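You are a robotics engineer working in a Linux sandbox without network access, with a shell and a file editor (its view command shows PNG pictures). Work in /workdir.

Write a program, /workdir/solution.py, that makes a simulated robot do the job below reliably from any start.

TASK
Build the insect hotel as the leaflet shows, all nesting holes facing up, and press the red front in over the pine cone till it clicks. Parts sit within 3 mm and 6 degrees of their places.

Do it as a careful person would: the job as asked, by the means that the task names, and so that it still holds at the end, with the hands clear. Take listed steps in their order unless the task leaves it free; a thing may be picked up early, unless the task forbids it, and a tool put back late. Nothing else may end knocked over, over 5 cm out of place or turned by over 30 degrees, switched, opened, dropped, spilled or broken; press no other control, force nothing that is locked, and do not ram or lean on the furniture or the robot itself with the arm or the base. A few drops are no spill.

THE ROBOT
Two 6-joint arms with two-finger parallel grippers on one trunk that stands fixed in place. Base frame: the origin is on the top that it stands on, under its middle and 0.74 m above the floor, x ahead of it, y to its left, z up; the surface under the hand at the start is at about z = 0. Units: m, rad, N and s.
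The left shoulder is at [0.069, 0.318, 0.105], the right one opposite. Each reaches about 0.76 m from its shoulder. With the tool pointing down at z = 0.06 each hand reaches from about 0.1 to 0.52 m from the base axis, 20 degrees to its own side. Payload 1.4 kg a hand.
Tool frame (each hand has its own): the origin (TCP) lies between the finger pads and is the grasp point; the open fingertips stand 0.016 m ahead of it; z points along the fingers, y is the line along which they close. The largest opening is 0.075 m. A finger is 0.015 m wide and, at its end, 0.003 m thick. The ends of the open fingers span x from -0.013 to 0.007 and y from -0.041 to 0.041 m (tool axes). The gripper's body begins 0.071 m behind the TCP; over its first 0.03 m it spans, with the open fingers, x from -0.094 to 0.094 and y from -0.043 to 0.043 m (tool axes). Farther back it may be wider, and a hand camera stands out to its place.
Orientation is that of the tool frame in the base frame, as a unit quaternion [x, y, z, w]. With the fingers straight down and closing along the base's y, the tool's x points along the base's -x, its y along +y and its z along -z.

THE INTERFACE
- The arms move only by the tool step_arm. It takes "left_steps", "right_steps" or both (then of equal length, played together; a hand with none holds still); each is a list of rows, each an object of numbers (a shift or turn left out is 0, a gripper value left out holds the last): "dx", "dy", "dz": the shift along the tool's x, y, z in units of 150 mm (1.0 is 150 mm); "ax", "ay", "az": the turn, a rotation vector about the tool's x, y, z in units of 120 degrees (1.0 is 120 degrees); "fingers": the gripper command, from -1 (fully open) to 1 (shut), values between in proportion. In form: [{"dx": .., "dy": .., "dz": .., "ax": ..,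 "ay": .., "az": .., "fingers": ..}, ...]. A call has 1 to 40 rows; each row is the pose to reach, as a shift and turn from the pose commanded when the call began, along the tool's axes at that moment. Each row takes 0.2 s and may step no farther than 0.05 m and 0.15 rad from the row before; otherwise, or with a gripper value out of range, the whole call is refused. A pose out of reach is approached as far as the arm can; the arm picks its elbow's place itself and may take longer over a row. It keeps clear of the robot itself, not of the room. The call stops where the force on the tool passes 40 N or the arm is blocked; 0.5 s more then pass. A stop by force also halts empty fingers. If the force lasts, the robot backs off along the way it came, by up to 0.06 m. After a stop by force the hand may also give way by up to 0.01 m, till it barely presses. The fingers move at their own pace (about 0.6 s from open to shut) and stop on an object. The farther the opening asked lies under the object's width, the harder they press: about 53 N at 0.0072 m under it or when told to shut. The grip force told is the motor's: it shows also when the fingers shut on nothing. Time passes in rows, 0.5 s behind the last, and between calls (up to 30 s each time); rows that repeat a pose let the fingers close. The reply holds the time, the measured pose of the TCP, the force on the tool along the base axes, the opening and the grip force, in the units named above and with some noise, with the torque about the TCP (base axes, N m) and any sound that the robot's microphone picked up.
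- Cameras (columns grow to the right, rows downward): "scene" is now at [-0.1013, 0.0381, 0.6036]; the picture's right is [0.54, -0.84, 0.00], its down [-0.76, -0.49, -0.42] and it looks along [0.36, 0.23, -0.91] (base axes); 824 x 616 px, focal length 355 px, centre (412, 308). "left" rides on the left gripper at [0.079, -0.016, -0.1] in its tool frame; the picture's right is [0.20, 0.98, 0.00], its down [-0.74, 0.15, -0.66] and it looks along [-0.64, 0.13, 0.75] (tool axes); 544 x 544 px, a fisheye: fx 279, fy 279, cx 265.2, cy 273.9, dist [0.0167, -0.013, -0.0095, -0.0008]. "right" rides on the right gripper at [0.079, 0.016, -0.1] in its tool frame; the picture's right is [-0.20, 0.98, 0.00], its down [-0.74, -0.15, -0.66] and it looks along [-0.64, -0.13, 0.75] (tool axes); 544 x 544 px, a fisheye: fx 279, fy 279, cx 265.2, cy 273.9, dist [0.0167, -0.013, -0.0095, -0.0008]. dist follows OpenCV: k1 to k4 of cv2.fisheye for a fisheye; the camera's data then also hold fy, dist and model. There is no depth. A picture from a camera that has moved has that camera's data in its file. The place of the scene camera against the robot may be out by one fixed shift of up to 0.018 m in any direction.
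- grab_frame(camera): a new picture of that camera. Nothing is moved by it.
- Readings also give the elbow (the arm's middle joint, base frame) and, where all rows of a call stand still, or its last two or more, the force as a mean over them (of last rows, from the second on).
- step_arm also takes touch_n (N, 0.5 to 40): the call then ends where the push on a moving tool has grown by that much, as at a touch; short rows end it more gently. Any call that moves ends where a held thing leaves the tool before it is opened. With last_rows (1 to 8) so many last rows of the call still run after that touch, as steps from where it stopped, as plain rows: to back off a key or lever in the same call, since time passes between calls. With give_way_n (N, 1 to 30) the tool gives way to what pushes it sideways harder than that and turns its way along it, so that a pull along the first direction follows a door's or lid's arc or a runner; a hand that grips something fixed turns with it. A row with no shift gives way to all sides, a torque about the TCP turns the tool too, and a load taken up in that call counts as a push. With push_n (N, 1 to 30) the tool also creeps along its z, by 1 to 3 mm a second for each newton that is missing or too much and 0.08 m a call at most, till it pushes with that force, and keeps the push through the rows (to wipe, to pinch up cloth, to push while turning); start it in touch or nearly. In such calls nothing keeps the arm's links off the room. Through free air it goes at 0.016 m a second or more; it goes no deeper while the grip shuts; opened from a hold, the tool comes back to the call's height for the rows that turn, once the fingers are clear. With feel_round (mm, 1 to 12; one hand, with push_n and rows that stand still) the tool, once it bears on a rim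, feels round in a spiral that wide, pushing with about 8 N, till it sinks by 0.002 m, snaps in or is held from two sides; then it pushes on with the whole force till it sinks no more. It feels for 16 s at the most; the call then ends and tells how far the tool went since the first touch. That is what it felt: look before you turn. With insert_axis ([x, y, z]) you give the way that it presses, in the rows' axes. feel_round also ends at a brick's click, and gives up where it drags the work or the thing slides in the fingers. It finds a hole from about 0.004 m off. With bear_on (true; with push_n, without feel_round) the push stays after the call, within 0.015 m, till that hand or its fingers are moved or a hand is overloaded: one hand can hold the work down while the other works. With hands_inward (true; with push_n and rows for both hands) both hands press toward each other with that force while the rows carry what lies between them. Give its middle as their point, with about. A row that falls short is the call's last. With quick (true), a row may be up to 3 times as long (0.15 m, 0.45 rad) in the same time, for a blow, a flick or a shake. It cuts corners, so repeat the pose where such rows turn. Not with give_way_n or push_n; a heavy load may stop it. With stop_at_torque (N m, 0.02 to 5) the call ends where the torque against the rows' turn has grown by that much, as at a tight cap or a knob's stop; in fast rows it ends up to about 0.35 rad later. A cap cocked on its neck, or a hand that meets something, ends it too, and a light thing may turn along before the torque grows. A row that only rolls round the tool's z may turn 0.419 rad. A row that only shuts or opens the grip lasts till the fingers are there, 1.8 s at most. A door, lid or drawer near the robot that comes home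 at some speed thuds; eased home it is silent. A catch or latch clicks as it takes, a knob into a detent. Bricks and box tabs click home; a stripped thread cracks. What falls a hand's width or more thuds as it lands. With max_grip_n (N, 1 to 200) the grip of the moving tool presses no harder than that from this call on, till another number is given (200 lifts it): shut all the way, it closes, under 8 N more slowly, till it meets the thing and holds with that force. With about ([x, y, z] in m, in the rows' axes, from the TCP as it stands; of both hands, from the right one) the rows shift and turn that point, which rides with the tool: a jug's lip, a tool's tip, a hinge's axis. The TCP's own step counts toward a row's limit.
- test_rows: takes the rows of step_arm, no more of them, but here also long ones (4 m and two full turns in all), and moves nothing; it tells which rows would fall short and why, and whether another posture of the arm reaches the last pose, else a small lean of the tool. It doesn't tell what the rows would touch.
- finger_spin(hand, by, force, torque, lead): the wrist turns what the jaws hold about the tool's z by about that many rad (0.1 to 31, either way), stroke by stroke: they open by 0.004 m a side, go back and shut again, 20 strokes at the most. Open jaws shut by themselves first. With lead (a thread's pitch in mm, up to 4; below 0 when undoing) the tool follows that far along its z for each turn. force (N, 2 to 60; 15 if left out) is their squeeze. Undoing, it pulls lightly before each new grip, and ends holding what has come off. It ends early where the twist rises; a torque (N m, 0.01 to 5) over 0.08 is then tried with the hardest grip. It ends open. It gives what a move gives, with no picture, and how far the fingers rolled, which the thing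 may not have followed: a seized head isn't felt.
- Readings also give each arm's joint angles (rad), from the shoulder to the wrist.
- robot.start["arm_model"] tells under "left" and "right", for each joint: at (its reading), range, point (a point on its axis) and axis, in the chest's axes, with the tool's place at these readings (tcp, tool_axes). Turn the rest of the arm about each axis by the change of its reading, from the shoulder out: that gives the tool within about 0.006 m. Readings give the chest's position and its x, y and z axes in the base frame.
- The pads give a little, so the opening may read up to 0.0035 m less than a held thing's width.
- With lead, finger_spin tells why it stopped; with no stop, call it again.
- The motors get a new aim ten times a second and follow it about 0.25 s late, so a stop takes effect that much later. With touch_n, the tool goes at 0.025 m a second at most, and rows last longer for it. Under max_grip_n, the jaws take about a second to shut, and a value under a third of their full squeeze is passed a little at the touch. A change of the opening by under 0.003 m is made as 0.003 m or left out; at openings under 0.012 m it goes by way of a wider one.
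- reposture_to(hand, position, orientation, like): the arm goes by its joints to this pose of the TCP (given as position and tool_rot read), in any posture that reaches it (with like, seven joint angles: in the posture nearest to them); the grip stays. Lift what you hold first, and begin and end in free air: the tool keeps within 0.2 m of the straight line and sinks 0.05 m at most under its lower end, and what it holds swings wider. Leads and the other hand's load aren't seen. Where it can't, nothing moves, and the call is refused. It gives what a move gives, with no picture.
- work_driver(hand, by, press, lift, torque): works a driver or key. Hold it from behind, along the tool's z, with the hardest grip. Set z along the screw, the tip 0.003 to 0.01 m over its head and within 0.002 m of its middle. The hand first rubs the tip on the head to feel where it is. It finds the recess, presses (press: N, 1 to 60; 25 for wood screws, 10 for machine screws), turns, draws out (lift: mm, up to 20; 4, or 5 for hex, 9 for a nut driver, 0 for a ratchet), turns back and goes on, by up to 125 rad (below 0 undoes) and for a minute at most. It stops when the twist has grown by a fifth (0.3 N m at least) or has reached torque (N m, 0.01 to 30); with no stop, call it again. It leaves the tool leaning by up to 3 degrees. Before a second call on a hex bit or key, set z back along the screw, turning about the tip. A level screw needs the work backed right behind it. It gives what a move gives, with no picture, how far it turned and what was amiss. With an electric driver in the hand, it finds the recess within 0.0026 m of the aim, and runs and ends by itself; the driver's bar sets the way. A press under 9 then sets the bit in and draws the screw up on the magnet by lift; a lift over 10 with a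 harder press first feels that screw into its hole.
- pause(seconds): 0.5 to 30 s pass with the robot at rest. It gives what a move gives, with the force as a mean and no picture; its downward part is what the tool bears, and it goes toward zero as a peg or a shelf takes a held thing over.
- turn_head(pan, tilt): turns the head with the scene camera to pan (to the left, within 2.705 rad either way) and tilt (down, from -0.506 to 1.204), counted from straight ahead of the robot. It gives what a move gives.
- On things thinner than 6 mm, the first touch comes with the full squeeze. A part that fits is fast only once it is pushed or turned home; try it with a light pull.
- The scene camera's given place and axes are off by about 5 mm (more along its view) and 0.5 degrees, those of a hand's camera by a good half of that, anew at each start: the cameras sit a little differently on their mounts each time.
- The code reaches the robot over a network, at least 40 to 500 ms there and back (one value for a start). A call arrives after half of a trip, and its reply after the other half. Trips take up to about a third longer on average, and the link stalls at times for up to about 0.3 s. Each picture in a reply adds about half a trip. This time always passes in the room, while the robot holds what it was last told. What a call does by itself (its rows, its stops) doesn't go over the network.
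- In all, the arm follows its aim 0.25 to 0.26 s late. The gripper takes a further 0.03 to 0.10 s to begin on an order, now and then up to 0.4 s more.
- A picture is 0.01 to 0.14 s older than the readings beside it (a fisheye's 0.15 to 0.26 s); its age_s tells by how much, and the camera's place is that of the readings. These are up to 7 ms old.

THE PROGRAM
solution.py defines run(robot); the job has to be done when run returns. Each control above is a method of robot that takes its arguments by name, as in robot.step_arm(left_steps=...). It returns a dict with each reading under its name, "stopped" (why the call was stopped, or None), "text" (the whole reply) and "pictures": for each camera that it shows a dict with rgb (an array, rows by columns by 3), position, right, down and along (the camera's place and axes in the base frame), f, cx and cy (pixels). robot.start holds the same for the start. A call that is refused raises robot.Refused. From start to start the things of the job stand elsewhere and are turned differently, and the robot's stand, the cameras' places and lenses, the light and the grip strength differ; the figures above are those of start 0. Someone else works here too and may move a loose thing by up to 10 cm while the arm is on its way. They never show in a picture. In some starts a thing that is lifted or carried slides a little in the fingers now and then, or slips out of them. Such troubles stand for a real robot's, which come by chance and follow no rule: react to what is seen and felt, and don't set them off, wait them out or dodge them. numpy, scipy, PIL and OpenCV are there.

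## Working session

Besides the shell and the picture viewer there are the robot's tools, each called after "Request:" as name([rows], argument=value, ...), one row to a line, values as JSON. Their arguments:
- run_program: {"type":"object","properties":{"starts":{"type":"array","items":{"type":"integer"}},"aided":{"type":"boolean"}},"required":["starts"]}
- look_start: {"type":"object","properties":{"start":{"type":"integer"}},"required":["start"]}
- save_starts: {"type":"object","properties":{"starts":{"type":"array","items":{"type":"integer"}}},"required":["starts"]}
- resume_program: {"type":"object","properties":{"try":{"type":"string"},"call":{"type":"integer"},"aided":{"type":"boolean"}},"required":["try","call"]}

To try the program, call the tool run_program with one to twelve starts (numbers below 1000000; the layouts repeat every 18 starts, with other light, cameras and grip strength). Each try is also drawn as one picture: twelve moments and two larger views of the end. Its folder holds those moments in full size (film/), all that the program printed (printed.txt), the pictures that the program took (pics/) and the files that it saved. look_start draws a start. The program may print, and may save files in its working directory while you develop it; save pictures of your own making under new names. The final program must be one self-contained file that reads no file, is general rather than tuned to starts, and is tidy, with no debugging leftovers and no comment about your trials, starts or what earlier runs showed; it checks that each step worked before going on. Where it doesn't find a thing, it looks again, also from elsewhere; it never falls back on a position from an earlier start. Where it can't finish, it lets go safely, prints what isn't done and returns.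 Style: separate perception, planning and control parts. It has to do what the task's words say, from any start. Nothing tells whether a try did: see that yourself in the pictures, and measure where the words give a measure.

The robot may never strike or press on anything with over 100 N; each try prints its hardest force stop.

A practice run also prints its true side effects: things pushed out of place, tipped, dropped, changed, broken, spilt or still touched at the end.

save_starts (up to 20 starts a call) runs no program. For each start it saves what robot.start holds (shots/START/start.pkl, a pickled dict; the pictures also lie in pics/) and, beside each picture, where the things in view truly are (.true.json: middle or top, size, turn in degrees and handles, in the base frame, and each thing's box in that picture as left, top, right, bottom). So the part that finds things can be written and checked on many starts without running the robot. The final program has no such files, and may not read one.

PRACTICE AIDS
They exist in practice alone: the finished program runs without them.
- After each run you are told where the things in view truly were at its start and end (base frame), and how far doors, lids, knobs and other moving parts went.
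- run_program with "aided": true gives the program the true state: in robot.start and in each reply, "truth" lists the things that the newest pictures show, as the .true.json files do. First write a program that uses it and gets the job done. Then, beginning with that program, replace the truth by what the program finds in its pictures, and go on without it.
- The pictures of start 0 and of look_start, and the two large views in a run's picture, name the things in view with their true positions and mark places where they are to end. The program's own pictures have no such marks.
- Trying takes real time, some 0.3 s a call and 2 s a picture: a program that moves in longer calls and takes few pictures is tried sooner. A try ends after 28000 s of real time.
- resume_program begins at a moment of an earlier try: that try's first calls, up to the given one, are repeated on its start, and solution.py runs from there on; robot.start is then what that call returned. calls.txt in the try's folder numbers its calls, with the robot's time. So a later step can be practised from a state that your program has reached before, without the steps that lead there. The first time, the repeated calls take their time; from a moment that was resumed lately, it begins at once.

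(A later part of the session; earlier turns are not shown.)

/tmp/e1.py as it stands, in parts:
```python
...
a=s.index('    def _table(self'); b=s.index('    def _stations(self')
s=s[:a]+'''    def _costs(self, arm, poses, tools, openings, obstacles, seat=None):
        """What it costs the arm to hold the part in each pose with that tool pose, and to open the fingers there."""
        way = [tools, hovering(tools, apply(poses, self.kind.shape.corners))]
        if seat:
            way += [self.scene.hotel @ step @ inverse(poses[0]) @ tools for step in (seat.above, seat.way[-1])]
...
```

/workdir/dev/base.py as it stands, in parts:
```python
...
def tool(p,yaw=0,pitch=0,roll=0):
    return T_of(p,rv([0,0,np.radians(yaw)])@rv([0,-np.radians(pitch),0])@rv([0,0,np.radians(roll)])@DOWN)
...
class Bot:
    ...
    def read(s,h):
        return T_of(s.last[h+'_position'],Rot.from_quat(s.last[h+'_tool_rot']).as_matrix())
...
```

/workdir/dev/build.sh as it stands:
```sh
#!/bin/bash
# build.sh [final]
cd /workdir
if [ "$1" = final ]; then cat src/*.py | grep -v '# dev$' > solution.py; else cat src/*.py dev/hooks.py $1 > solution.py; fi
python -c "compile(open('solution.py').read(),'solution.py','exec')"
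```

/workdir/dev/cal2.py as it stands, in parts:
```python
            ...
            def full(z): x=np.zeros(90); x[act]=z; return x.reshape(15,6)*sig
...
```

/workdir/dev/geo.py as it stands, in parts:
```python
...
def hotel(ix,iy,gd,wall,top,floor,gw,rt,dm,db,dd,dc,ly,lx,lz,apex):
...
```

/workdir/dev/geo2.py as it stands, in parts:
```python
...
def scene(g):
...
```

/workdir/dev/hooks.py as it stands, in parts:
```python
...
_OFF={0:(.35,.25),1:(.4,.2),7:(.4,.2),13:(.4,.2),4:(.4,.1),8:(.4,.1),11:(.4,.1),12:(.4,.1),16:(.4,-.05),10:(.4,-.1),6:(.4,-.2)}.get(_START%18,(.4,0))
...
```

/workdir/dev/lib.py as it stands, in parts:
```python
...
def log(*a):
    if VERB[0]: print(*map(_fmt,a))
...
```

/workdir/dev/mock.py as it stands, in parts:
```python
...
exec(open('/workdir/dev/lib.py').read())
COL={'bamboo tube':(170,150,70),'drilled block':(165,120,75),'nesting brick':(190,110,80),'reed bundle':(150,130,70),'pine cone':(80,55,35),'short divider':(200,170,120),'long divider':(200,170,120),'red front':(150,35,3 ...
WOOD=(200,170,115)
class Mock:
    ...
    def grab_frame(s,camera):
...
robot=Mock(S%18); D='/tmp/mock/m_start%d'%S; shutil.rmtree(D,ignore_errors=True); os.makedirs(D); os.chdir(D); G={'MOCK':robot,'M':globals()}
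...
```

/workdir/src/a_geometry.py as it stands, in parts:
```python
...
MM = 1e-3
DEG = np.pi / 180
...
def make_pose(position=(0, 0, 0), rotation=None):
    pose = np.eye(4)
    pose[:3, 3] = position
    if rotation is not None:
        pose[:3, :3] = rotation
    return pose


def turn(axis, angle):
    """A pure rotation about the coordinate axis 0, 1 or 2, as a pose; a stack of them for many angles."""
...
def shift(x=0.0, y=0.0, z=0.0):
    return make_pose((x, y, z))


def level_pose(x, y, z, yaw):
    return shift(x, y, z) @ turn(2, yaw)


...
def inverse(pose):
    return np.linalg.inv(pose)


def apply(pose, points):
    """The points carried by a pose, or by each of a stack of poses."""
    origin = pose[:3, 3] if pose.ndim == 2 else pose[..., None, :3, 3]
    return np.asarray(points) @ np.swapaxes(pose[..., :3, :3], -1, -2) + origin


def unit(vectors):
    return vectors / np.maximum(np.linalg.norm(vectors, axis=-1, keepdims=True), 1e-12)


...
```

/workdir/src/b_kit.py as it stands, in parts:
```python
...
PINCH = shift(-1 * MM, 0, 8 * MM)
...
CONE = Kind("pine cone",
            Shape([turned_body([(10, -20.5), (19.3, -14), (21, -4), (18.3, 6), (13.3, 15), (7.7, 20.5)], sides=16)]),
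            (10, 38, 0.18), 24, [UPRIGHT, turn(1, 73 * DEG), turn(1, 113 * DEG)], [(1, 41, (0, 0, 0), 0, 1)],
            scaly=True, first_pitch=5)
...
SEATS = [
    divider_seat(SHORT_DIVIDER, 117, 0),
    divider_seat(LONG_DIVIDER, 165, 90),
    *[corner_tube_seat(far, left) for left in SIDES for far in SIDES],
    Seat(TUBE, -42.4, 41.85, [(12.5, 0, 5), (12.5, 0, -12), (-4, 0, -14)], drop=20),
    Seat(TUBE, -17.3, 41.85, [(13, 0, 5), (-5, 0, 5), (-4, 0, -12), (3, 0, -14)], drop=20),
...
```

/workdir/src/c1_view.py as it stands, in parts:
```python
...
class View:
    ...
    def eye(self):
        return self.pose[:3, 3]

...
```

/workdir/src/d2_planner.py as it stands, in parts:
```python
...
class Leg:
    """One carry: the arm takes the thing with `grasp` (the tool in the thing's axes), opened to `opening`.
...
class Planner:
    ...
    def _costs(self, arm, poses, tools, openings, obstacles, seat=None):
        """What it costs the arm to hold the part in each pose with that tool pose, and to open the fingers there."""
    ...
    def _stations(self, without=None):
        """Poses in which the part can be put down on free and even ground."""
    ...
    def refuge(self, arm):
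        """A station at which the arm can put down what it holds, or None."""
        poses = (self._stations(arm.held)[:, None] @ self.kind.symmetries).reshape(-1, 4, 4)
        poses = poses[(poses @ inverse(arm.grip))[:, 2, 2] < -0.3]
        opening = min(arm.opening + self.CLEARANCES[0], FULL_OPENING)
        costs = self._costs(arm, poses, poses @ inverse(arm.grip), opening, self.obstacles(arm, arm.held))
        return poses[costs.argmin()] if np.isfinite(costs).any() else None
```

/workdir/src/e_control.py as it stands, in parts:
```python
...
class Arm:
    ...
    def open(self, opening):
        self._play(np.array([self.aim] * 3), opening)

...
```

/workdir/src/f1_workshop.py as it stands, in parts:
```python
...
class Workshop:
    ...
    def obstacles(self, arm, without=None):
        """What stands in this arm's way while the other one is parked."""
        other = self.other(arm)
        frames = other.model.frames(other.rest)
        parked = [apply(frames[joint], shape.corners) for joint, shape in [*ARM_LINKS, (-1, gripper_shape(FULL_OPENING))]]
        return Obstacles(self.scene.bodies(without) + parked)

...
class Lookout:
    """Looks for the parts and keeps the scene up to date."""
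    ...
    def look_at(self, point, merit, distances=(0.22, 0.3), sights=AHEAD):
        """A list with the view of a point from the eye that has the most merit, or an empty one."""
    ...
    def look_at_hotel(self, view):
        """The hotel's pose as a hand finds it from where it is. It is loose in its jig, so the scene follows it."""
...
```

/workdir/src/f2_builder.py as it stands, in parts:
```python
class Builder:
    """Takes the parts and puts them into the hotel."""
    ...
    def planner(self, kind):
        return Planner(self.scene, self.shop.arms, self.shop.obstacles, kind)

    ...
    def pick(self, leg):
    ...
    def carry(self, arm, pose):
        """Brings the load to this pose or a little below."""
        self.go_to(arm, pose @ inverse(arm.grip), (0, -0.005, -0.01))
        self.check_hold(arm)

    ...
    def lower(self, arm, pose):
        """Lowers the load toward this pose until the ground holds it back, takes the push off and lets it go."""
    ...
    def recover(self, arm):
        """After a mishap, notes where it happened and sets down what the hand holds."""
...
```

View /workdir/view/a.png

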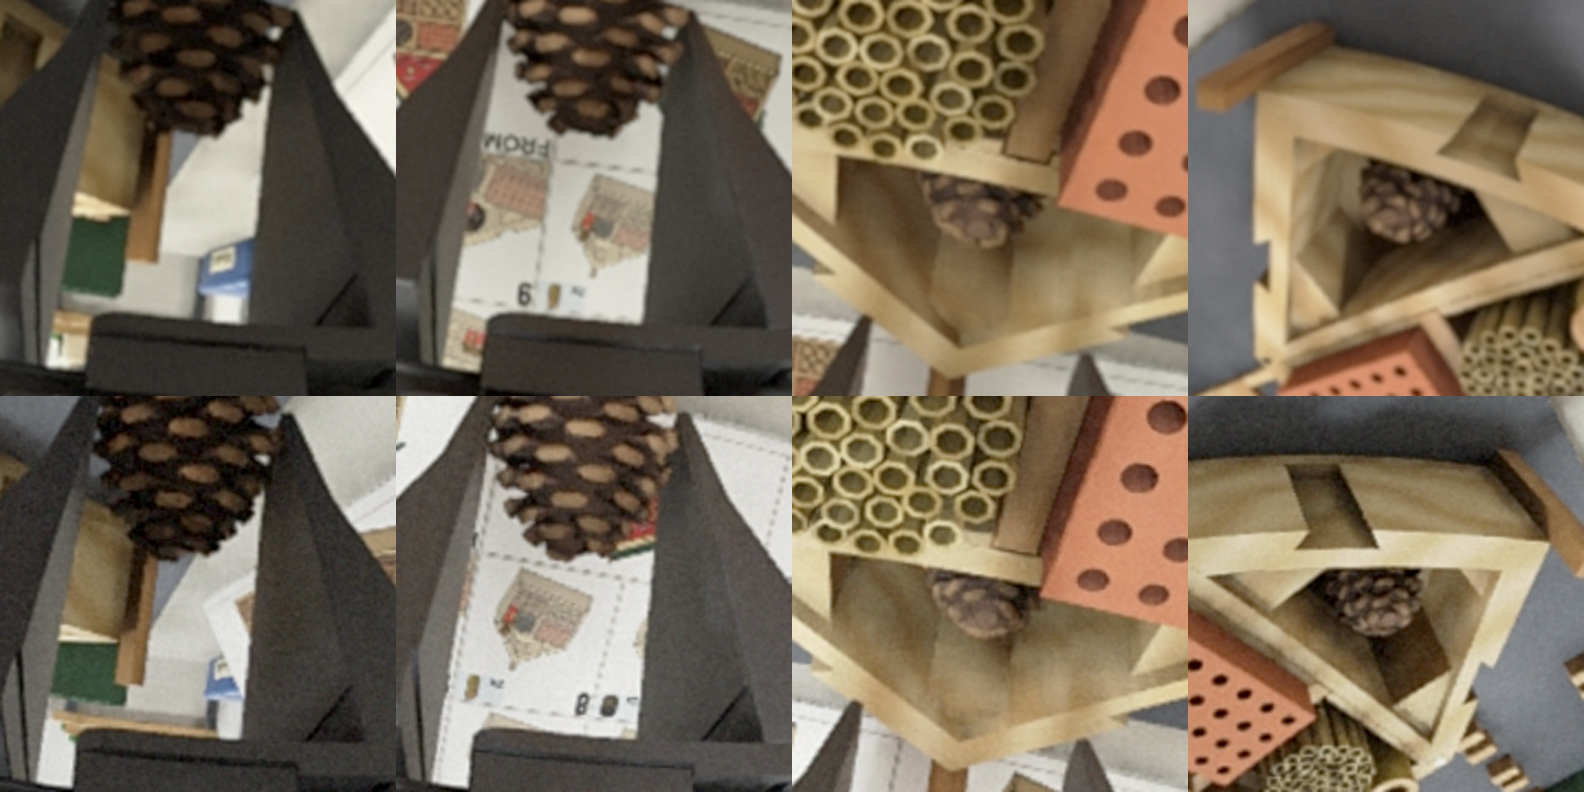

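```bash
cd /workdir; cat > dev/x8.py <<'E'

PICK={s:[15] for s in range(1000)}
_N=int(os.environ.get('NPUT',5)); _R={}
_TOP=[(0.05,y,1) for y in (-0.5,-0.25,0,0.25,0.5)]
def _true(shop,arm):
    for cam in (arm.hand,'scene'):
        T=[t for t in shop.robot.grab_frame(camera=cam).get('truth') or [] if t['name']=='pine cone']
        if T: return np.array(T[0]['centre'])-[_OFF[0]-.105,_OFF[1]+.02,0],T[0]['tilt'],T[0].get('turn')
    return np.full(3,np.nan),None,None
def _note(tag,shop,arm,**k):
    p,t,y=_true(shop,arm); sc=shop.scene
    with open('cone.txt','a') as f: print(repr(dict(tag=tag,call=_S['calls'],view=_S['n']-1,arm=arm.hand,true=p.tolist(),tilt=t,turn=y,jig=sc.jig.tolist(),hotel=sc.hotel.tolist(),tool=arm.tool.tolist(),**{a:np.array(b).tolist() for a,b in k.items()})),file=f)
_lc=Lookout.look_closely
def _close(self,arm,thing):
    before=thing.pose; _lc(self,arm,thing); _note('closely',self.shop,arm,pose=thing.pose,before=before)
Lookout.look_closely=_close
_lift=Builder.lift
def _l(self,arm):
    _note('shut',self.shop,arm,pose=arm.tool@arm.grip,opening=arm.opening); _lift(self,arm)
Builder.lift=_l
_lead=Builder.lead_in
def _li(self,arm,seat,hotel,holding):
    _note('above',self.shop,arm,pose=arm.tool@arm.grip,found=hotel); ok=_lead(self,arm,seat,hotel,holding)
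    _note('in',self.shop,arm,pose=arm.tool@arm.grip,found=hotel); return ok
Builder.lead_in=_li
def _cs(self,thing,views):
    arm=min(self.shop.arms,key=lambda a:np.linalg.norm(a.tool[:3,3]-thing.position)); _note('free',self.shop,arm); vs=[]
    for k in range(2):
        vs+=self.lookout.look_at(thing.position,lambda e:8*unit(e-thing.position)[:,2]-2*np.linalg.norm(e-thing.position,axis=1)-.3*sum(np.linalg.norm(e-v.eye,axis=1)<.04 for v in vs),(0.15,0.24),_TOP)
        arm=min(self.shop.arms,key=lambda a:np.linalg.norm(a.tool[:3,3]-thing.position)); _note('top',self.shop,arm); log('TOP',unit(vs[-1].eye-thing.position),np.linalg.norm(vs[-1].eye-thing.position))
    self.lookout.look_at_hotel(vs[-1])
    p=_true(self.shop,arm)[0]
    if np.isfinite(p).all(): thing.pose=shift(*(apply(self.scene.jig,p)-thing.position)[:2])@thing.pose
Builder.check_seat=_cs
_build=Builder.build
def _b(self):
    rng=np.random.default_rng(_START); seat=SEATS[15]
    for i in range(_N):
        _build(self)
        if i==_N-1: break
        th=[t for t in self.scene.things if t.kind is CONE][0]; th.seat=None; th.troubles=0; PL=self.planner(CONE)
        arm=min(self.shop.arms,key=lambda a:_S['used']!=a.hand); tool=_S['tool']; leg=Leg(th,arm,inverse(self.scene.hotel@seat.pose)@tool,.041,.049,None,np.eye(4)); th.pose=shift(*(th.position-(self.scene.hotel@seat.pose)[:3,3]))@self.scene.hotel@seat.pose
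        Lookout.look_closely=lambda *a:None
        try:
            self.pick(leg); st=PL._stations(th); st=st[st[:,2,2]>.9]; loc=apply(inverse(self.scene.jig),st[:,:3,3]); st=st[np.argsort(np.linalg.norm(loc[:,:2]-[.16,.18]+rng.normal(0,.04,2),axis=1))[:6]]
            P=(st[:,None]@CONE.symmetries).reshape(-1,4,4); c=PL._costs(arm,P,P@inverse(arm.grip),.06,self.shop.obstacles(arm,th))+rng.uniform(0,.7,len(P)); pose=P[c.argmin()] if np.isfinite(c.min()) else PL.refuge(arm)
            self.carry(arm,shift(z=25*MM)@pose); self.lower(arm,pose); th.pose=shift(*rng.normal(0,.001,2))@pose
        except Mishap as m:
            log('MISHAP x8',m); self.recover(arm)
        Lookout.look_closely=_close
Builder.build=_b
_lg=Builder.let_go
def _let(self,arm):
    if arm.held.seat: _S['used']=arm.hand; _S['tool']=shift(*((self.scene.hotel@arm.held.seat.pose)[:3,3]-(arm.tool@arm.grip)[:3,3])*[1,1,0])@arm.tool
    _lg(self,arm)
Builder.let_go=_let
Lookout.misplaced_parts=lambda self:[]
E
bash dev/build.sh dev/x8.py; NPUT=2 timeout 560 python dev/mock.py 5 dev/x8.py | tail -5 | cut -c1-200; awk '$1>50' /tmp/mock/m_start5/log.txt | grep -v thing | cut -c1-170 | tail -40
```

```text
Stopped: no pine cone is to be found within reach. Not put in: pine cone.
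mock 5 calls 286 cpu 206 bad [(0, 196), (1, 249), (2, 108), (3, 105), (4, 142), (5, 120), (6, 110), (7, 132), (8, 103), (9, 101), (10, 105), (11, 562), (12, 215), (13, 217), (14, 237), (15, 11), (16, 
 285  189   examined pine cone <383.1 24.9 32.8 yaw-0.0 lean-0.0,0.0> 0.354 0.978 1
 285  190   examined pine cone <383.1 25.1 32.7 yaw-0.0 lean-0.0,0.0> 0.353 0.978 1
 285  190   examined pine cone <383.1 24.9 32.8 yaw-0.0 lean-0.0,0.0> 0.354 0.978 1
 285  191   examined pine cone <382.9 25.2 32.6 yaw-0.0 lean-0.0,0.0> 0.351 0.989 1
 285  191   examined pine cone <382.9 25.2 32.6 yaw-0.0 lean-0.0,0.0> 0.351 0.989 1
 285  192   examined pine cone <382.9 25.2 32.6 yaw-0.0 lean-0.0,0.0> 0.351 0.989 1
 285  192   examined pine cone <382.9 25.2 32.6 yaw-0.0 lean-0.0,0.0> 0.351 0.989 1
 285  193   examined pine cone <388.7 13.4 32.7 yaw-0.0 lean0.0,-0.0> 0.363 0.902 1
 285  193   examined pine cone <382.9 25.2 32.6 yaw-0.0 lean-0.0,0.0> 0.351 0.989 1
 285  194   examined pine cone <383.1 24.9 32.8 yaw-0.0 lean-0.0,0.0> 0.354 0.978 1
 285  194   examined pine cone <388.7 13.4 32.7 yaw-0.0 lean0.0,-0.0> 0.363 0.902 1
 285  194   examined pine cone <383.1 24.9 32.8 yaw-0.0 lean-0.0,0.0> 0.354 0.978 1
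 285  195   examined pine cone <383.1 25.1 32.7 yaw-0.0 lean-0.0,0.0> 0.353 0.978 1
 285  195   examined pine cone <262.8 -38.3 34.6 yaw53.6 lean-35.0,-51.0 LYING> 0.0739 0.4 1
 285  196   examined pine cone <382.9 25.2 32.6 yaw-0.0 lean-0.0,0.0> 0.351 0.989 1
 285  196   examined pine cone <388.7 13.4 32.7 yaw-0.0 lean0.0,-0.0> 0.363 0.902 1
 285  197   examined pine cone <388.7 13.4 32.7 yaw-0.0 lean0.0,-0.0> 0.363 0.902 1
 285  197   examined pine cone <336.5 -38.6 35.0 yaw151.0 lean60.2,-28.9 LYING> 0.00809 0.4 1
 285  198   examined pine cone <383.1 25.1 32.7 yaw-0.0 lean-0.0,0.0> 0.353 0.978 1
 285  198   examined pine cone <343.1 -35.9 31.5 yaw-19.8 lean62.4,-18.5> 0.00469 0.4 1
 285  199   examined pine cone <388.7 13.1 32.5 yaw-0.0 lean0.0,-0.0> 0.35 0.892 1
 285  199   examined pine cone <388.8 13.2 32.6 yaw-0.0 lean0.0,-0.0> 0.358 0.892 1
 285  199   examined pine cone <361.1 -44.8 32.5 yaw-0.0 lean-0.0,-0.0> 0.278 0.4 1
 285  200   examined pine cone <382.9 25.2 32.6 yaw-0.0 lean-0.0,0.0> 0.351 0.989 1
 285  200   examined pine cone <262.8 -38.3 34.6 yaw53.6 lean-35.0,-51.0 LYING> 0.0739 0.4 1
 285  201   examined pine cone <305.1 -58.0 37.6 yaw-89.2 lean1.1,-71.7> 0.0745 0.4 1
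 285  201   examined pine cone <319.1 88.3 34.1 yaw-123.4 lean26.3,42.0 DOWN> 0.0437 0.4 1
 285  202   examined pine cone <262.8 -38.3 34.6 yaw53.6 lean-35.0,-51.0 LYING> 0.0739 0.4 1
 285  202 in the hotel pine cone <262.8 -38.3 34.6 yaw53.6 lean-35.0,-51.0 LYING> 0.0455 [0.00 0.00 0.05 0.05 0.05]
 285  202     marks roof board <398.0 -270.5 51.4 yaw-180.0 lean-0.2,0.7> 0.535 -1
 285  202     marks roof board <398.1 -335.1 51.2 yaw-180.0 lean-0.0,0.2> 0.634 -1
 285  202     marks nesting brick <241.5 -442.4 23.6 yaw107.8 lean-9.9,80.1 LYING> 0.582 -1
 285  202     marks bamboo tube <171.6 153.2 11.8 yaw2.5 lean88.8,1.2 LYING> 0.806 -1
 285  202     marks bamboo tube <171.6 153.2 11.8 yaw2.5 lean88.8,1.2 LYING> 0.517 -1
 285  202     marks bamboo tube <299.8 460.4 12.0 yaw-90.7 lean0.3,-89.7 LYING> 0.664 -1
 285  202     marks bamboo tube <299.8 460.4 12.0 yaw-90.7 lean0.3,-89.7 LYING> 0.637 -1
 285  202     marks drilled block <163.2 -206.8 25.1 yaw-63.5 lean87.3,2.7 LYING> 0.53 -1
 285  202 MISHAP no plan for pine cone
 285  202 GIVEN UP no pine cone is to be found within reach
 286  202 end cpu 207 MB 333
```

```bash
cd /workdir; awk '$1>50 && $1<140' /tmp/mock/m_start5/log.txt | grep -vE "thing|marks|examined|bearings" | cut -c1-190 | head -40; cut -c1-60 /tmp/mock/m_start5/cone.txt
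```

```text
  62   47 survey 25 missing []
  62   53 plan pine cone 7.23 [0.59 0.59]
  72   56 ends pine cone <458.3 193.1 27.4 yaw146.1 lean29.8,-19.3 DOWN> 
  72   61 plan pine cone 9.52 [0.59 0.59]
  72   61 LEG pine cone left <458.3 193.1 27.4 yaw146.1 lean29.8,-19.3 DOWN> grasp <457.3 193.7 35.4 yaw146.2 lean1.5,-0.8 DOWN> to <258.8 510.0 19.2 yaw-60.0 lean-27.4,52.9 DOWN>
  74   61 closely pine cone <457.6 192.9 27.4 yaw147.1 lean30.2,-18.8 DOWN> 0.67 1 [-0.7 -0.2 -0.1 0.2 0.0 16.9] 29
  79   61 at grasp [0.16 0.67 -0.03] 
  80   61 shut 40.8 41 [0.11 0.68 -0.82 -2.53 1.99 2.79]
  92   62 put down [0.8 -1.1 -12.2 -4.2 -0.9 -5.7]
  94   62 forget pine cone <258.8 510.0 19.2 yaw-60.0 lean-27.4,52.9 DOWN>
 102   65 survey 4 missing []
 102   65 plan pine cone 0.688 [0.59 0.59]
 106   66 ends pine cone <260.1 509.2 20.6 yaw0.0 lean0.0,-0.0> 
 106   66 plan pine cone 0.687 [0.59 0.59]
 106   66 LEG pine cone left <260.1 509.2 20.6 yaw0.0 lean0.0,-0.0> grasp <255.9 510.3 27.4 yaw165.0 lean24.1,-6.3 DOWN> to None
 108   66 closely pine cone <264.7 507.2 20.6 yaw4.2 lean0.0,-0.0> 0.474 1 [4.6 -2.0 0.0 0.2 -0.0 73.1] 39
 113   67 at grasp [0.00 -0.00 0.00] 
 114   67 shut 39.8 41 [-0.36 -0.23 -0.55 -1.05 1.85 0.18]
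 121   67 hotel 0.623 486 [-0.06 0.04 0.18 -1.01 -0.20 -1.62] 42
 124   68   start [0.40 0.61 -0.07] room -28
 125   68   reached [0.5 0.5 39.2] [-0.0 0.0 38.0] [-3.5 -0.1 -0.6] [0, 0, 0]
 126   68   reached [0.3 0.5 12.9] [0.0 0.0 13.0] [-1.39 2.27 -0.94] [0, 0, 0]
 126   68   reached [0.3 0.5 12.9] [0.0 0.0 13.0] [-1.39 2.27 -0.94] [0, 0, 0]
 126   68   reached [0.3 0.5 12.9] [0.0 0.0 13.0] [-1.39 2.27 -0.94] [0, 0, 0]
 126   68   reached [0.3 0.5 12.9] [0.0 0.0 13.0] [-1.39 2.27 -0.94] [0, 0, 0]
 137   70 TOP [0.01 0.09 1.00] 0.168
{'tag': 'closely', 'call': 77, 'view': 30, 'arm': 'left', 't
{'tag': 'shut', 'call': 82, 'view': 30, 'arm': 'left', 'true
{'tag': 'closely', 'call': 111, 'view': 40, 'arm': 'left', '
{'tag': 'shut', 'call': 116, 'view': 40, 'arm': 'left', 'tru
{'tag': 'above', 'call': 123, 'view': 42, 'arm': 'left', 'tr
{'tag': 'in', 'call': 128, 'view': 42, 'arm': 'left', 'true'
{'tag': 'free', 'call': 133, 'view': 43, 'arm': 'left', 'tru
{'tag': 'top', 'call': 137, 'view': 44, 'arm': 'left', 'true
{'tag': 'top', 'call': 141, 'view': 45, 'arm': 'left', 'true
```

```bash
cd /workdir; awk '$1>=140 && $1<175' /tmp/mock/m_start5/log.txt | grep -vE "thing|marks|examined|bearings" | cut -c1-190 | head -20
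```

```text
 141   71 TOP [0.04 -0.01 1.00] 0.212
 141   71 hotel 0.777 378 [-0.12 0.25 0.45 0.87 -0.71 -0.66] 45
 147   71 at grasp [-0.41 -0.52 0.59] 
 148   71 shut 34.2 41 [-0.69 -0.26 -0.37 0.17 1.88 -2.61]
 150   71 forget pine cone <389.2 20.1 40.5 yaw-0.1 lean0.0,0.0>
 150   71 MISHAP x8 the fingers didn't close on the pine cone
 159   74 survey 4 missing ['pine cone']
```

```bash
cd /workdir; python - <<'E'
s=open('dev/x8.py').read()
a=s.index("        arm=min(self.shop.arms,key=lambda a:_S['used']"); b=s.index("        Lookout.look_closely=lambda *a:None")
s=s[:a]+"        arm=min(self.shop.arms,key=lambda a:_S['used']!=a.hand); th.pose=make_pose(th.position); leg=Leg(th,arm,shift(z=3.5*MM)@turn(1,151*DEG)@inverse(PINCH),.040,.049,None,np.eye(4))\n"+s[b:]
s=s.replace("th.pose=shift(*rng.normal(0,.001,2))@pose","th.pose=shift(*rng.normal(0,.001,2))@level_pose(*pose[:3,3],0); th.ends_known=True")
s+='''
if 'mock' in os.getcwd(): cone_axis=lambda *a:(0,0,1)
'''
open('dev/x8.py','w').write(s)
E
bash dev/build.sh dev/x8.py; NPUT=2 timeout 560 python dev/mock.py 5 dev/x8.py | tail -5 | cut -c1-100; awk '$1>60' /tmp/mock/m_start5/log.txt | grep -E "LEG|MISH|shut|put down|TOP|HIT|Error" | cut -c1-170 | tail -30
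```

```text
mock 5 calls 162 cpu 53 bad [(0, 196), (1, 249), (2, 108), (3, 105), (4, 142), (5, 120), (6, 110), (
  68   39 LEG pine cone left <456.7 194.4 32.2 yaw0.0 lean-0.1,-0.0> grasp <457.8 198.5 39.0 yaw75.0 lean-6.2,-24.1 DOWN> to None
  79   40 shut 40.2 41 [-0.3 0.8 -1.9 3.3 4.0 0.3]
  93   41 HIT left <295.0 20.0 0.0 yaw0.0 lean0.0,0.0> -1.62
  93   41 HIT left <295.0 20.0 0.0 yaw0.0 lean0.0,0.0> -1.55
  93   41 HIT left <295.0 20.0 0.0 yaw0.0 lean0.0,0.0> -1.55
 101   43 TOP [0.01 0.09 1.00] 0.168
 105   44 TOP [0.04 -0.01 1.00] 0.212
 112   44 shut 40 40 [-0.79 -0.23 -0.91 1.37 2.74 -2.99]
 122   46 put down [0.2 -1.6 -12.1 -3.1 1.0 -6.9]
 124   46 LEG pine cone left <455.9 390.9 32.5 yaw0.0 lean0.0,0.0> grasp <451.6 390.9 39.3 yaw180.0 lean25.0,0.0 DOWN> to None
 132   46 shut 40.6 41 [-0.45 -0.07 -0.89 -0.44 2.54 0.09]
 154   49 TOP [0.01 0.09 1.00] 0.168
 158   50 TOP [0.04 -0.01 1.00] 0.212
```

Request:
run_program(starts=[130,131,132,133,134,135,136,137,138,144], aided=true)

```text
start 130: the program ran to its end; ended at 1220 s after 377 calls; force stops 0; side effects: none; picture: runs/034_start130/film.png
truly, at the start (base frame, m): short divider middle [0.4, -0.045, 0.038], turned 0.0 degrees; long divider middle [0.4, -0.105, 0.038], turned 0.0 degrees; bamboo tube middle [0.197, 0.483, 0.034], turned -164.0 degrees; bamboo tube middle [0.17, 0.429, 0.034], turned -9.0 degrees; bamboo tube middle [0.15, 0.121, 0.034], turned 101.0 degrees; bamboo tube middle [0.188, 0.211, 0.034], turned 52.0 degrees; bamboo tube middle [0.488, 0.388, 0.046], turned -5.0 degrees; bamboo tube middle [0.404, 0.563, 0.012], turned 0.0 degrees; bamboo tube middle [0.357, 0.378, 0.046], turned 179.0 degrees; bamboo tube middle [0.305, 0.29, 0.046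], turned -100.0 degrees; drilled block middle [0.168, -0.11, 0.034], turned 103.0 degrees; drilled block middle [0.18, 0.062, 0.039], turned 110.0 degrees; drilled block middle [0.257, -0.115, 0.046], turned -10.0 degrees; nesting brick middle [0.181, -0.223, 0.041], turned -10.0 degrees; reed bundle middle [0.376, 0.267, 0.046], turned 29.0 degrees; pine cone middle [0.458, 0.295, 0.033], turned -90.0 degrees
truly, at the end (base frame, m): short divider middle [0.4, -0.045, 0.038], turned 0.0 degrees; long divider middle [0.4, -0.105, 0.038], turned 0.0 degrees; bamboo tube middle [0.17, 0.429, 0.034], turned -9.0 degrees; bamboo tube middle [0.15, 0.121, 0.034], turned 101.0 degrees; bamboo tube middle [0.188, 0.211, 0.034], turned 52.0 degrees; bamboo tube middle [0.488, 0.388, 0.046], turned -5.0 degrees; bamboo tube middle [0.404, 0.563, 0.012], turned 0.0 degrees; bamboo tube middle [0.357, 0.378, 0.046], turned 179.0 degrees; bamboo tube middle [0.305, 0.29, 0.046], turned -100.0 degrees; drilled block middle [0.168, -0.11, 0.034], turned 103.0 degrees; drilled block middle [0.18, 0.062, 0.039], turned 110.0 degrees; drilled block middle [0.257, -0.115, 0.046], turned -10.0 degrees; nesting brick middle [0.181, -0.223, 0.041], turned -9.0 degrees; reed bundle middle [0.095, 0.61, 0.034], turned 115.0 degrees; pine cone middle [0.396, 0.12, 0.041], turned -74.0 degrees; roof board middle [0.4, -0.174, 0.052], turned 0.0 degrees
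Stopped: no pine cone is to be found within reach. Not put in: pine cone.

start 131: the program ran to its end; ended at 927 s after 284 calls; force stops 0; side effects: none; picture: runs/034_start131/film.png
truly, at the start (base frame, m): short divider middle [0.4, -0.145, 0.038], turned 0.0 degrees; long divider middle [0.4, -0.205, 0.038], turned 0.0 degrees; bamboo tube middle [0.165, 0.315, 0.012], turned -90.0 degrees; bamboo tube middle [0.15, 0.097, 0.034], turned -106.0 degrees; bamboo tube middle [0.173, 0.153, 0.012], turned 91.0 degrees; bamboo tube middle [0.301, 0.463, 0.012], turned -179.0 degrees; bamboo tube middle [0.305, 0.31, 0.046], turned 160.0 degrees; bamboo tube middle [0.305, 0.25, 0.046], turned -150.0 degrees; bamboo tube middle [0.305, 0.19, 0.046], turned -100.0 degrees; drilled block middle [0.166, -0.027, 0.034], turned 60.0 degrees; drilled block middle [0.165, -0.207, 0.025], turned 93.0 degrees; drilled block middle [0.145, 0.044, 0.034], turned 104.0 degrees; nesting brick middle [0.243, -0.44, 0.025], turned 11.0 degrees; reed bundle middle [0.375, 0.199, 0.046], turned -172.0 degrees; pine cone middle [0.458, 0.195, 0.033], turned -90.0 degrees; roof board middle [0.4, -0.274, 0.052], turned 0.0 degrees
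truly, at the end (base frame, m): short divider middle [0.4, -0.145, 0.038], turned 0.0 degrees; long divider middle [0.4, -0.205, 0.038], turned 0.0 degrees; bamboo tube middle [0.171, 0.4, 0.034], turned -75.0 degrees; bamboo tube middle [0.165, 0.315, 0.012], turned -90.0 degrees; bamboo tube middle [0.15, 0.097, 0.034], turned -106.0 degrees; bamboo tube middle [0.173, 0.153, 0.012], turned 91.0 degrees; bamboo tube middle [0.301, 0.463, 0.012], turned -179.0 degrees; bamboo tube middle [0.305, 0.31, 0.046], turned 160.0 degrees; bamboo tube middle [0.305, 0.25, 0.046], turned -150.0 degrees; bamboo tube middle [0.305, 0.19, 0.046], turned -100.0 degrees; drilled block middle [0.166, -0.027, 0.034], turned 60.0 degrees; drilled block middle [0.165, -0.207, 0.025], turned 93.0 degrees; drilled block middle [0.145, 0.044, 0.034], turned 104.0 degrees; nesting brick middle [0.243, -0.44, 0.025], turned 11.0 degrees; reed bundle middle [0.375, 0.199, 0.046], turned -172.0 degrees; pine cone middle [0.396, 0.018, 0.041], turned -21.0 degrees
Stopped: no pine cone is to be found within reach. Not put in: pine cone.

start 132: the program ran to its end; ended at 808 s after 203 calls; force stops 0; side effects: none; picture: runs/034_start132/film.png
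truly, at the start (base frame, m): short divider middle [0.4, -0.345, 0.038], turned 0.0 degrees; long divider middle [0.4, -0.405, 0.038], turned 0.0 degrees; bamboo tube middle [0.166, 0.201, 0.012], turned 91.0 degrees; bamboo tube middle [0.193, 0.147, 0.034], turned 140.0 degrees; bamboo tube middle [0.172, 0.067, 0.012], turned -86.0 degrees; bamboo tube middle [0.145, -0.079, 0.034], turned 90.0 degrees; bamboo tube middle [0.298, 0.218, 0.046], turned 97.0 degrees; bamboo tube middle [0.393, 0.123, 0.046], turned -161.0 degrees; bamboo tube middle [0.403, 0.071, 0.046], turned 84.0 degrees; bamboo tube middle [0.305, -0.01, 0.046], turned -100.0 degrees; drilled block middle [0.278, -0.381, 0.046], turned 52.0 degrees; drilled block middle [0.165, -0.46, 0.034], turned 33.0 degrees; drilled block middle [0.189, -0.169, 0.034], turned -170.0 degrees; nesting brick middle [0.217, -0.575, 0.046], turned 168.0 degrees; reed bundle middle [0.387, 0.003, 0.046], turned 82.0 degrees; pine cone middle [0.461, 0.019, 0.033], turned 91.0 degrees
truly, at the end (base frame, m): short divider middle [0.4, -0.345, 0.038], turned 0.0 degrees; long divider middle [0.4, -0.405, 0.038], turned 0.0 degrees; bamboo tube middle [0.166, 0.201, 0.012], turned 91.0 degrees; bamboo tube middle [0.193, 0.147, 0.034], turned 140.0 degrees; bamboo tube middle [0.172, 0.067, 0.012], turned -86.0 degrees; bamboo tube middle [0.145, -0.079, 0.034], turned 90.0 degrees; bamboo tube middle [0.298, 0.218, 0.046], turned 97.0 degrees; bamboo tube middle [0.393, 0.123, 0.046], turned -161.0 degrees; bamboo tube middle [0.403, 0.071, 0.046], turned 84.0 degrees; bamboo tube middle [0.305, -0.01, 0.046], turned -100.0 degrees; drilled block middle [0.278, -0.381, 0.046], turned 52.0 degrees; drilled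 block middle [0.165, -0.46, 0.034], turned 33.0 degrees; drilled block middle [0.189, -0.169, 0.034], turned -170.0 degrees; nesting brick middle [0.217, -0.575, 0.046], turned 168.0 degrees; reed bundle middle [0.388, 0.004, 0.046], turned 82.0 degrees; pine cone middle [0.399, -0.181, 0.041], turned 76.0 degrees
Stopped: no pine cone is to be found within reach. Not put in: pine cone.

start 133: the program ran to its end; ended at 1001 s after 310 calls; force stops 0; side effects: none; picture: runs/034_start133/film.png
truly, at the start (base frame, m): short divider middle [0.4, 0.055, 0.038], turned 0.0 degrees; long divider middle [0.4, -0.005, 0.038], turned 0.0 degrees; bamboo tube middle [0.245, 0.57, 0.046], turned -90.0 degrees; bamboo tube middle [0.189, 0.577, 0.034], turned 83.0 degrees; bamboo tube middle [0.212, 0.361, 0.046], turned -50.0 degrees; bamboo tube middle [0.158, 0.432, 0.034], turned 146.0 degrees; bamboo tube middle [0.277, 0.664, 0.012], turned -177.0 degrees; bamboo tube middle [0.536, 0.557, 0.012], turned -90.0 degrees; bamboo tube middle [0.288, 0.344, 0.046], turned 21.0 degrees; bamboo tube middle [0.305, 0.39, 0.046], turned -100.0 degrees; drilled block middle [0.154, 0.213, 0.034], turned 153.0 degrees; drilled block middle [0.248, 0.057, 0.046], turned -111.0 degrees; drilled block middle [0.161, 0.077, 0.034], turned 140.0 degrees; nesting brick middle [0.174, -0.08, 0.04], turned -132.0 degrees; reed bundle middle [0.373, 0.364, 0.046], turned -122.0 degrees; pine cone middle [0.458, 0.395, 0.033], turned -90.0 degrees
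truly, at the end (base frame, m): short divider middle [0.4, 0.055, 0.038], turned 0.0 degrees; long divider middle [0.4, -0.005, 0.038], turned 0.0 degrees; bamboo tube middle [0.212, 0.361, 0.046], turned -50.0 degrees; bamboo tube middle [0.158, 0.432, 0.034], turned 146.0 degrees; bamboo tube middle [0.536, 0.557, 0.012], turned -90.0 degrees; bamboo tube middle [0.288, 0.344, 0.046], turned 21.0 degrees; bamboo tube middle [0.305, 0.39, 0.046], turned -100.0 degrees; drilled block middle [0.154, 0.213, 0.034], turned 153.0 degrees; drilled block middle [0.248, 0.057, 0.046], turned -111.0 degrees; drilled block middle [0.161, 0.077, 0.034], turned 140.0 degrees; nesting brick middle [0.174, -0.08, 0.04], turned -132.0 degrees; reed bundle middle [0.095, 0.635, 0.034], turned -54.0 degrees; pine cone middle [0.397, 0.219, 0.041], turned -61.0 degrees; roof board middle [0.4, -0.074, 0.052], turned 0.0 degrees; roof board middle [0.4, -0.139, 0.052], turned 0.0 degrees; gable front middle [0.416, 0.52, 0.024], turned -90.0 degrees
Stopped: no pine cone is to be found within reach. Not put in: pine cone.

start 134: the program ran to its end; ended at 882 s after 228 calls; force stops 0; side effects: none; picture: runs/034_start134/film.png
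truly, at the start (base frame, m): short divider middle [0.4, -0.045, 0.038], turned 0.0 degrees; long divider middle [0.4, -0.105, 0.038], turned 0.0 degrees; bamboo tube middle [0.145, 0.446, 0.034], turned 9.0 degrees; bamboo tube middle [0.224, 0.508, 0.046], turned 1.0 degrees; bamboo tube middle [0.162, 0.235, 0.012], turned -92.0 degrees; bamboo tube middle [0.286, 0.504, 0.046], turned -15.0 degrees; bamboo tube middle [0.375, 0.518, 0.046], turned 165.0 degrees; bamboo tube middle [0.305, 0.35, 0.046], turned -150.0 degrees; bamboo tube middle [0.305, 0.29, 0.046], turned -100.0 degrees; drilled block middle [0.17, 0.115, 0.034], turned -149.0 degrees; drilled block middle [0.16, 0.017, 0.034], turned -15.0 degrees; drilled block middle [0.179, -0.06, 0.034], turned -33.0 degrees; nesting brick middle [0.257, -0.178, 0.046], turned -94.0 degrees; reed bundle middle [0.385, 0.29, 0.046], turned -90.0 degrees; pine cone middle [0.477, 0.309, 0.033], turned 56.0 degrees; roof board middle [0.4, -0.174, 0.052], turned 0.0 degrees
truly, at the end (base frame, m): short divider middle [0.4, -0.045, 0.038], turned 0.0 degrees; long divider middle [0.4, -0.105, 0.038], turned 0.0 degrees; bamboo tube middle [0.145, 0.446, 0.034], turned 9.0 degrees; bamboo tube middle [0.196, 0.371, 0.034], turned -157.0 degrees; bamboo tube middle [0.162, 0.235, 0.012], turned -92.0 degrees; bamboo tube middle [0.286, 0.504, 0.046], turned -15.0 degrees; bamboo tube middle [0.375, 0.518, 0.046], turned 165.0 degrees; bamboo tube middle [0.305, 0.35, 0.046], turned -150.0 degrees; bamboo tube middle [0.305, 0.29, 0.046], turned -100.0 degrees; drilled block middle [0.17, 0.115, 0.034], turned -149.0 degrees; drilled block middle [0.16, 0.017, 0.034], turned -15.0 degrees; drilled block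 middle [0.179, -0.06, 0.034], turned -33.0 degrees; nesting brick middle [0.257, -0.178, 0.046], turned -94.0 degrees; reed bundle middle [0.385, 0.29, 0.046], turned -90.0 degrees; pine cone middle [0.395, 0.122, 0.041], turned 115.0 degrees; roof board middle [0.4, -0.174, 0.052], turned 0.0 degrees
Stopped: no pine cone is to be found within reach. Not put in: pine cone.

start 135: the program ran to its end; ended at 878 s after 238 calls; force stops 0; side effects: none; picture: runs/034_start135/film.png
truly, at the start (base frame, m): short divider middle [0.4, -0.145, 0.038], turned 0.0 degrees; long divider middle [0.4, -0.205, 0.038], turned 0.0 degrees; bamboo tube middle [0.162, 0.331, 0.034], turned -35.0 degrees; bamboo tube middle [0.184, 0.417, 0.034], turned 123.0 degrees; bamboo tube middle [0.181, 0.127, 0.034], turned 43.0 degrees; bamboo tube middle [0.15, 0.051, 0.034], turned -150.0 degrees; bamboo tube middle [0.337, 0.417, 0.046], turned -172.0 degrees; bamboo tube middle [0.34, 0.323, 0.046], turned -129.0 degrees; bamboo tube middle [0.305, 0.25, 0.046], turned -150.0 degrees; bamboo tube middle [0.305, 0.19, 0.046], turned -100.0 degrees; drilled block middle [0.156, 0.197, 0.012], turned 98.0 degrees; drilled block middle [0.173, -0.258, 0.034], turned 57.0 degrees; drilled block middle [0.182, -0.06, 0.034], turned 7.0 degrees; nesting brick middle [0.213, -0.377, 0.046], turned 161.0 degrees; reed bundle middle [0.369, 0.157, 0.046], turned -38.0 degrees; pine cone middle [0.458, 0.195, 0.033], turned -90.0 degrees
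truly, at the end (base frame, m): short divider middle [0.4, -0.145, 0.038], turned 0.0 degrees; long divider middle [0.4, -0.205, 0.038], turned 0.0 degrees; bamboo tube middle [0.162, 0.331, 0.034], turned -35.0 degrees; bamboo tube middle [0.184, 0.417, 0.034], turned 123.0 degrees; bamboo tube middle [0.181, 0.127, 0.034], turned 43.0 degrees; bamboo tube middle [0.15, 0.051, 0.034], turned -150.0 degrees; bamboo tube middle [0.337, 0.417, 0.046], turned -172.0 degrees; bamboo tube middle [0.34, 0.323, 0.046], turned -129.0 degrees; bamboo tube middle [0.305, 0.25, 0.046], turned -150.0 degrees; bamboo tube middle [0.305, 0.19, 0.046], turned -100.0 degrees; drilled block middle [0.156, 0.197, 0.012], turned 98.0 degrees; drilled block middle [0.173, -0.258, 0.034], turned 57.0 degrees; drilled block middle [0.182, -0.06, 0.034], turned 7.0 degrees; nesting brick middle [0.213, -0.377, 0.046], turned 161.0 degrees; reed bundle middle [0.107, 0.51, 0.034], turned -100.0 degrees; pine cone middle [0.396, 0.022, 0.041], turned -72.0 degrees
Stopped: no pine cone is to be found within reach. Not put in: pine cone.

start 136: the program ran to its end; ended at 1021 s after 308 calls; force stops 0; side effects: none; picture: runs/034_start136/film.png
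truly, at the start (base frame, m): short divider middle [0.4, -0.245, 0.038], turned 0.0 degrees; long divider middle [0.4, -0.305, 0.038], turned 0.0 degrees; bamboo tube middle [0.189, 0.237, 0.034], turned -43.0 degrees; bamboo tube middle [0.17, 0.286, 0.012], turned -88.0 degrees; bamboo tube middle [0.149, 0.051, 0.034], turned 94.0 degrees; bamboo tube middle [0.195, 0.156, 0.034], turned 73.0 degrees; bamboo tube middle [0.305, 0.27, 0.046], turned 110.0 degrees; bamboo tube middle [0.292, 0.369, 0.012], turned -179.0 degrees; bamboo tube middle [0.305, 0.15, 0.046], turned -150.0 degrees; bamboo tube middle [0.305, 0.09, 0.046], turned -100.0 degrees; drilled block middle [0.282, -0.214, 0.046], turned 8.0 degrees; drilled block middle [0.158, -0.1, 0.034], turned 2.0 degrees; drilled block middle [0.19, -0.205, 0.034], turned 163.0 degrees; nesting brick middle [0.168, -0.439, 0.039], turned -121.0 degrees; reed bundle middle [0.385, 0.09, 0.046], turned -90.0 degrees; pine cone middle [0.468, 0.055, 0.033], turned 19.0 degrees
truly, at the end (base frame, m): short divider middle [0.4, -0.245, 0.038], turned 0.0 degrees; long divider middle [0.4, -0.305, 0.038], turned 0.0 degrees; bamboo tube middle [0.189, 0.237, 0.034], turned -43.0 degrees; bamboo tube middle [0.17, 0.286, 0.012], turned -88.0 degrees; bamboo tube middle [0.149, 0.051, 0.034], turned 94.0 degrees; bamboo tube middle [0.195, 0.156, 0.034], turned 73.0 degrees; bamboo tube middle [0.305, 0.27, 0.046], turned 110.0 degrees; bamboo tube middle [0.292, 0.369, 0.012], turned -179.0 degrees; bamboo tube middle [0.305, 0.15, 0.046], turned -150.0 degrees; bamboo tube middle [0.305, 0.09, 0.046], turned -100.0 degrees; drilled block middle [0.282, -0.214, 0.046], turned 8.0 degrees; drilled block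 middle [0.158, -0.1, 0.034], turned 2.0 degrees; drilled block middle [0.19, -0.205, 0.034], turned 163.0 degrees; nesting brick middle [0.168, -0.439, 0.039], turned -121.0 degrees; reed bundle middle [0.385, 0.09, 0.046], turned -90.0 degrees; pine cone middle [0.403, -0.078, 0.041], turned -61.0 degrees
Stopped: no pine cone is to be found within reach. Not put in: pine cone.

start 137: the program ran to its end; ended at 684 s after 270 calls; force stops 0; side effects: none; picture: runs/034_start137/film.png
truly, at the start (base frame, m): short divider middle [0.4, -0.045, 0.038], turned 0.0 degrees; long divider middle [0.4, -0.105, 0.038], turned 0.0 degrees; bamboo tube middle [0.161, 0.442, 0.012], turned -89.0 degrees; bamboo tube middle [0.171, 0.555, 0.012], turned 49.0 degrees; bamboo tube middle [0.161, 0.35, 0.012], turned 90.0 degrees; bamboo tube middle [0.163, 0.018, 0.034], turned 27.0 degrees; bamboo tube middle [0.522, 0.385, 0.023], turned 94.0 degrees; bamboo tube middle [0.305, 0.41, 0.046], turned 160.0 degrees; bamboo tube middle [0.342, 0.352, 0.046], turned -156.0 degrees; bamboo tube middle [0.307, 0.249, 0.046], turned 72.0 degrees; drilled block middle [0.148, -0.075, 0.034], turned 176.0 degrees; drilled block middle [0.167, -0.162, 0.034], turned 93.0 degrees; drilled block middle [0.284, -0.159, 0.046], turned -135.0 degrees; nesting brick middle [0.217, -0.258, 0.046], turned 7.0 degrees; reed bundle middle [0.385, 0.29, 0.046], turned -90.0 degrees; pine cone middle [0.458, 0.295, 0.033], turned -90.0 degrees
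truly, at the end (base frame, m): short divider middle [0.4, -0.045, 0.038], turned 0.0 degrees; long divider middle [0.4, -0.105, 0.038], turned 0.0 degrees; bamboo tube middle [0.161, 0.442, 0.012], turned -89.0 degrees; bamboo tube middle [0.161, 0.35, 0.012], turned 90.0 degrees; bamboo tube middle [0.163, 0.018, 0.034], turned 27.0 degrees; bamboo tube middle [0.522, 0.385, 0.023], turned 94.0 degrees; bamboo tube middle [0.305, 0.41, 0.046], turned 160.0 degrees; bamboo tube middle [0.342, 0.352, 0.046], turned -156.0 degrees; bamboo tube middle [0.307, 0.249, 0.046], turned 72.0 degrees; drilled block middle [0.148, -0.075, 0.034], turned 176.0 degrees; drilled block middle [0.167, -0.162, 0.034], turned 93.0 degrees; drilled block middle [0.284, -0.159, 0.046], turned -135.0 degrees; nesting brick middle [0.217, -0.258, 0.046], turned 7.0 degrees; reed bundle middle [0.385, 0.29, 0.046], turned -90.0 degrees; pine cone middle [0.392, 0.119, 0.041], turned 136.0 degrees; roof board middle [0.4, -0.174, 0.052], turned 0.0 degrees

start 138: the program ran to its end; ended at 926 s after 260 calls; force stops 0; side effects: none; picture: runs/034_start138/film.png
truly, at the start (base frame, m): short divider middle [0.4, -0.045, 0.038], turned 0.0 degrees; long divider middle [0.4, -0.105, 0.038], turned 0.0 degrees; bamboo tube middle [0.153, 0.438, 0.034], turned 31.0 degrees; bamboo tube middle [0.273, 0.572, 0.012], turned 179.0 degrees; bamboo tube middle [0.174, 0.153, 0.034], turned 171.0 degrees; bamboo tube middle [0.197, 0.04, 0.034], turned 42.0 degrees; bamboo tube middle [0.336, 0.507, 0.046], turned 7.0 degrees; bamboo tube middle [0.433, 0.564, 0.012], turned 0.0 degrees; bamboo tube middle [0.341, 0.365, 0.046], turned 38.0 degrees; bamboo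 tube middle [0.305, 0.29, 0.046], turned -100.0 degrees; drilled block middle [0.177, -0.079, 0.039], turned 111.0 degrees; drilled block middle [0.153, 0.085, 0.034], turned -179.0 degrees; drilled block middle [0.279, -0.054, 0.046], turned 166.0 degrees; nesting brick middle [0.146, -0.257, 0.025], turned 79.0 degrees; reed bundle middle [0.385, 0.29, 0.046], turned -90.0 degrees; pine cone middle [0.454, 0.256, 0.033], turned -126.0 degrees
truly, at the end (base frame, m): short divider middle [0.4, -0.045, 0.038], turned 0.0 degrees; long divider middle [0.4, -0.105, 0.038], turned 0.0 degrees; bamboo tube middle [0.273, 0.572, 0.012], turned 179.0 degrees; bamboo tube middle [0.174, 0.153, 0.034], turned 171.0 degrees; bamboo tube middle [0.197, 0.04, 0.034], turned 42.0 degrees; bamboo tube middle [0.336, 0.507, 0.046], turned 6.0 degrees; bamboo tube middle [0.433, 0.564, 0.012], turned 0.0 degrees; bamboo tube middle [0.341, 0.365, 0.046], turned 38.0 degrees; bamboo tube middle [0.305, 0.29, 0.046], turned -100.0 degrees; drilled block middle [0.177, -0.079, 0.039], turned 111.0 degrees; drilled block middle [0.153, 0.085, 0.034], turned -179.0 degrees; drilled block middle [0.279, -0.054, 0.046], turned 166.0 degrees; nesting brick middle [0.146, -0.257, 0.025], turned 79.0 degrees; reed bundle middle [0.385, 0.29, 0.046], turned -90.0 degrees; pine cone middle [0.392, 0.12, 0.041], turned -157.0 degrees; roof board middle [0.4, -0.174, 0.052], turned 0.0 degrees
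Stopped: no pine cone is to be found within reach. Not put in: pine cone.

start 144: the program ran to its end; ended at 1057 s after 298 calls; force stops 0; side effects: none; picture: runs/034_start144/film.png
truly, at the start (base frame, m): short divider middle [0.35, 0.105, 0.038], turned 0.0 degrees; long divider middle [0.35, 0.045, 0.038], turned 0.0 degrees; bamboo tube middle [0.161, 0.562, 0.046], turned -135.0 degrees; bamboo tube middle [0.102, 0.595, 0.034], turned -171.0 degrees; bamboo tube middle [0.122, 0.463, 0.034], turned 95.0 degrees; bamboo tube middle [0.146, 0.385, 0.034], turned -48.0 degrees; bamboo tube middle [0.3, 0.649, 0.046], turned -177.0 degrees; bamboo tube middle [0.375, 0.716, 0.012], turned 179.0 degrees; bamboo tube middle [0.255, 0.5, 0.046], turned -150.0 degrees; bamboo tube middle [0.255, 0.44, 0.046], turned -100.0 degrees; drilled block middle [0.136, 0.174, 0.034], turned 155.0 degrees; drilled block middle [0.109, 0.046, 0.034], turned 7.0 degrees; drilled block middle [0.202, -0.01, 0.046], turned -90.0 degrees; nesting brick middle [0.134, -0.141, 0.034], turned 88.0 degrees; reed bundle middle [0.335, 0.44, 0.046], turned -90.0 degrees; pine cone middle [0.408, 0.445, 0.033], turned -90.0 degrees
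truly, at the end (base frame, m): short divider middle [0.35, 0.105, 0.038], turned 0.0 degrees; long divider middle [0.35, 0.045, 0.038], turned 0.0 degrees; bamboo tube middle [0.161, 0.562, 0.046], turned -135.0 degrees; bamboo tube middle [0.102, 0.595, 0.034], turned -171.0 degrees; bamboo tube middle [0.122, 0.463, 0.034], turned 95.0 degrees; bamboo tube middle [0.146, 0.385, 0.034], turned -48.0 degrees; bamboo tube middle [0.3, 0.649, 0.046], turned -177.0 degrees; bamboo tube middle [0.375, 0.716, 0.012], turned 179.0 degrees; bamboo tube middle [0.255, 0.5, 0.046], turned -150.0 degrees; bamboo tube middle [0.255, 0.44, 0.046], turned -100.0 degrees; drilled block middle [0.136, 0.174, 0.034], turned 155.0 degrees; drilled block middle [0.109, 0.046, 0.034], turned 7.0 degrees; drilled block middle [0.202, -0.01, 0.046], turned -90.0 degrees; nesting brick middle [0.134, -0.141, 0.034], turned 88.0 degrees; reed bundle middle [0.335, 0.44, 0.046], turned -90.0 degrees; pine cone middle [0.352, 0.266, 0.041], turned 151.0 degrees
Stopped: no pine cone is to be found within reach. Not put in: pine cone.
```

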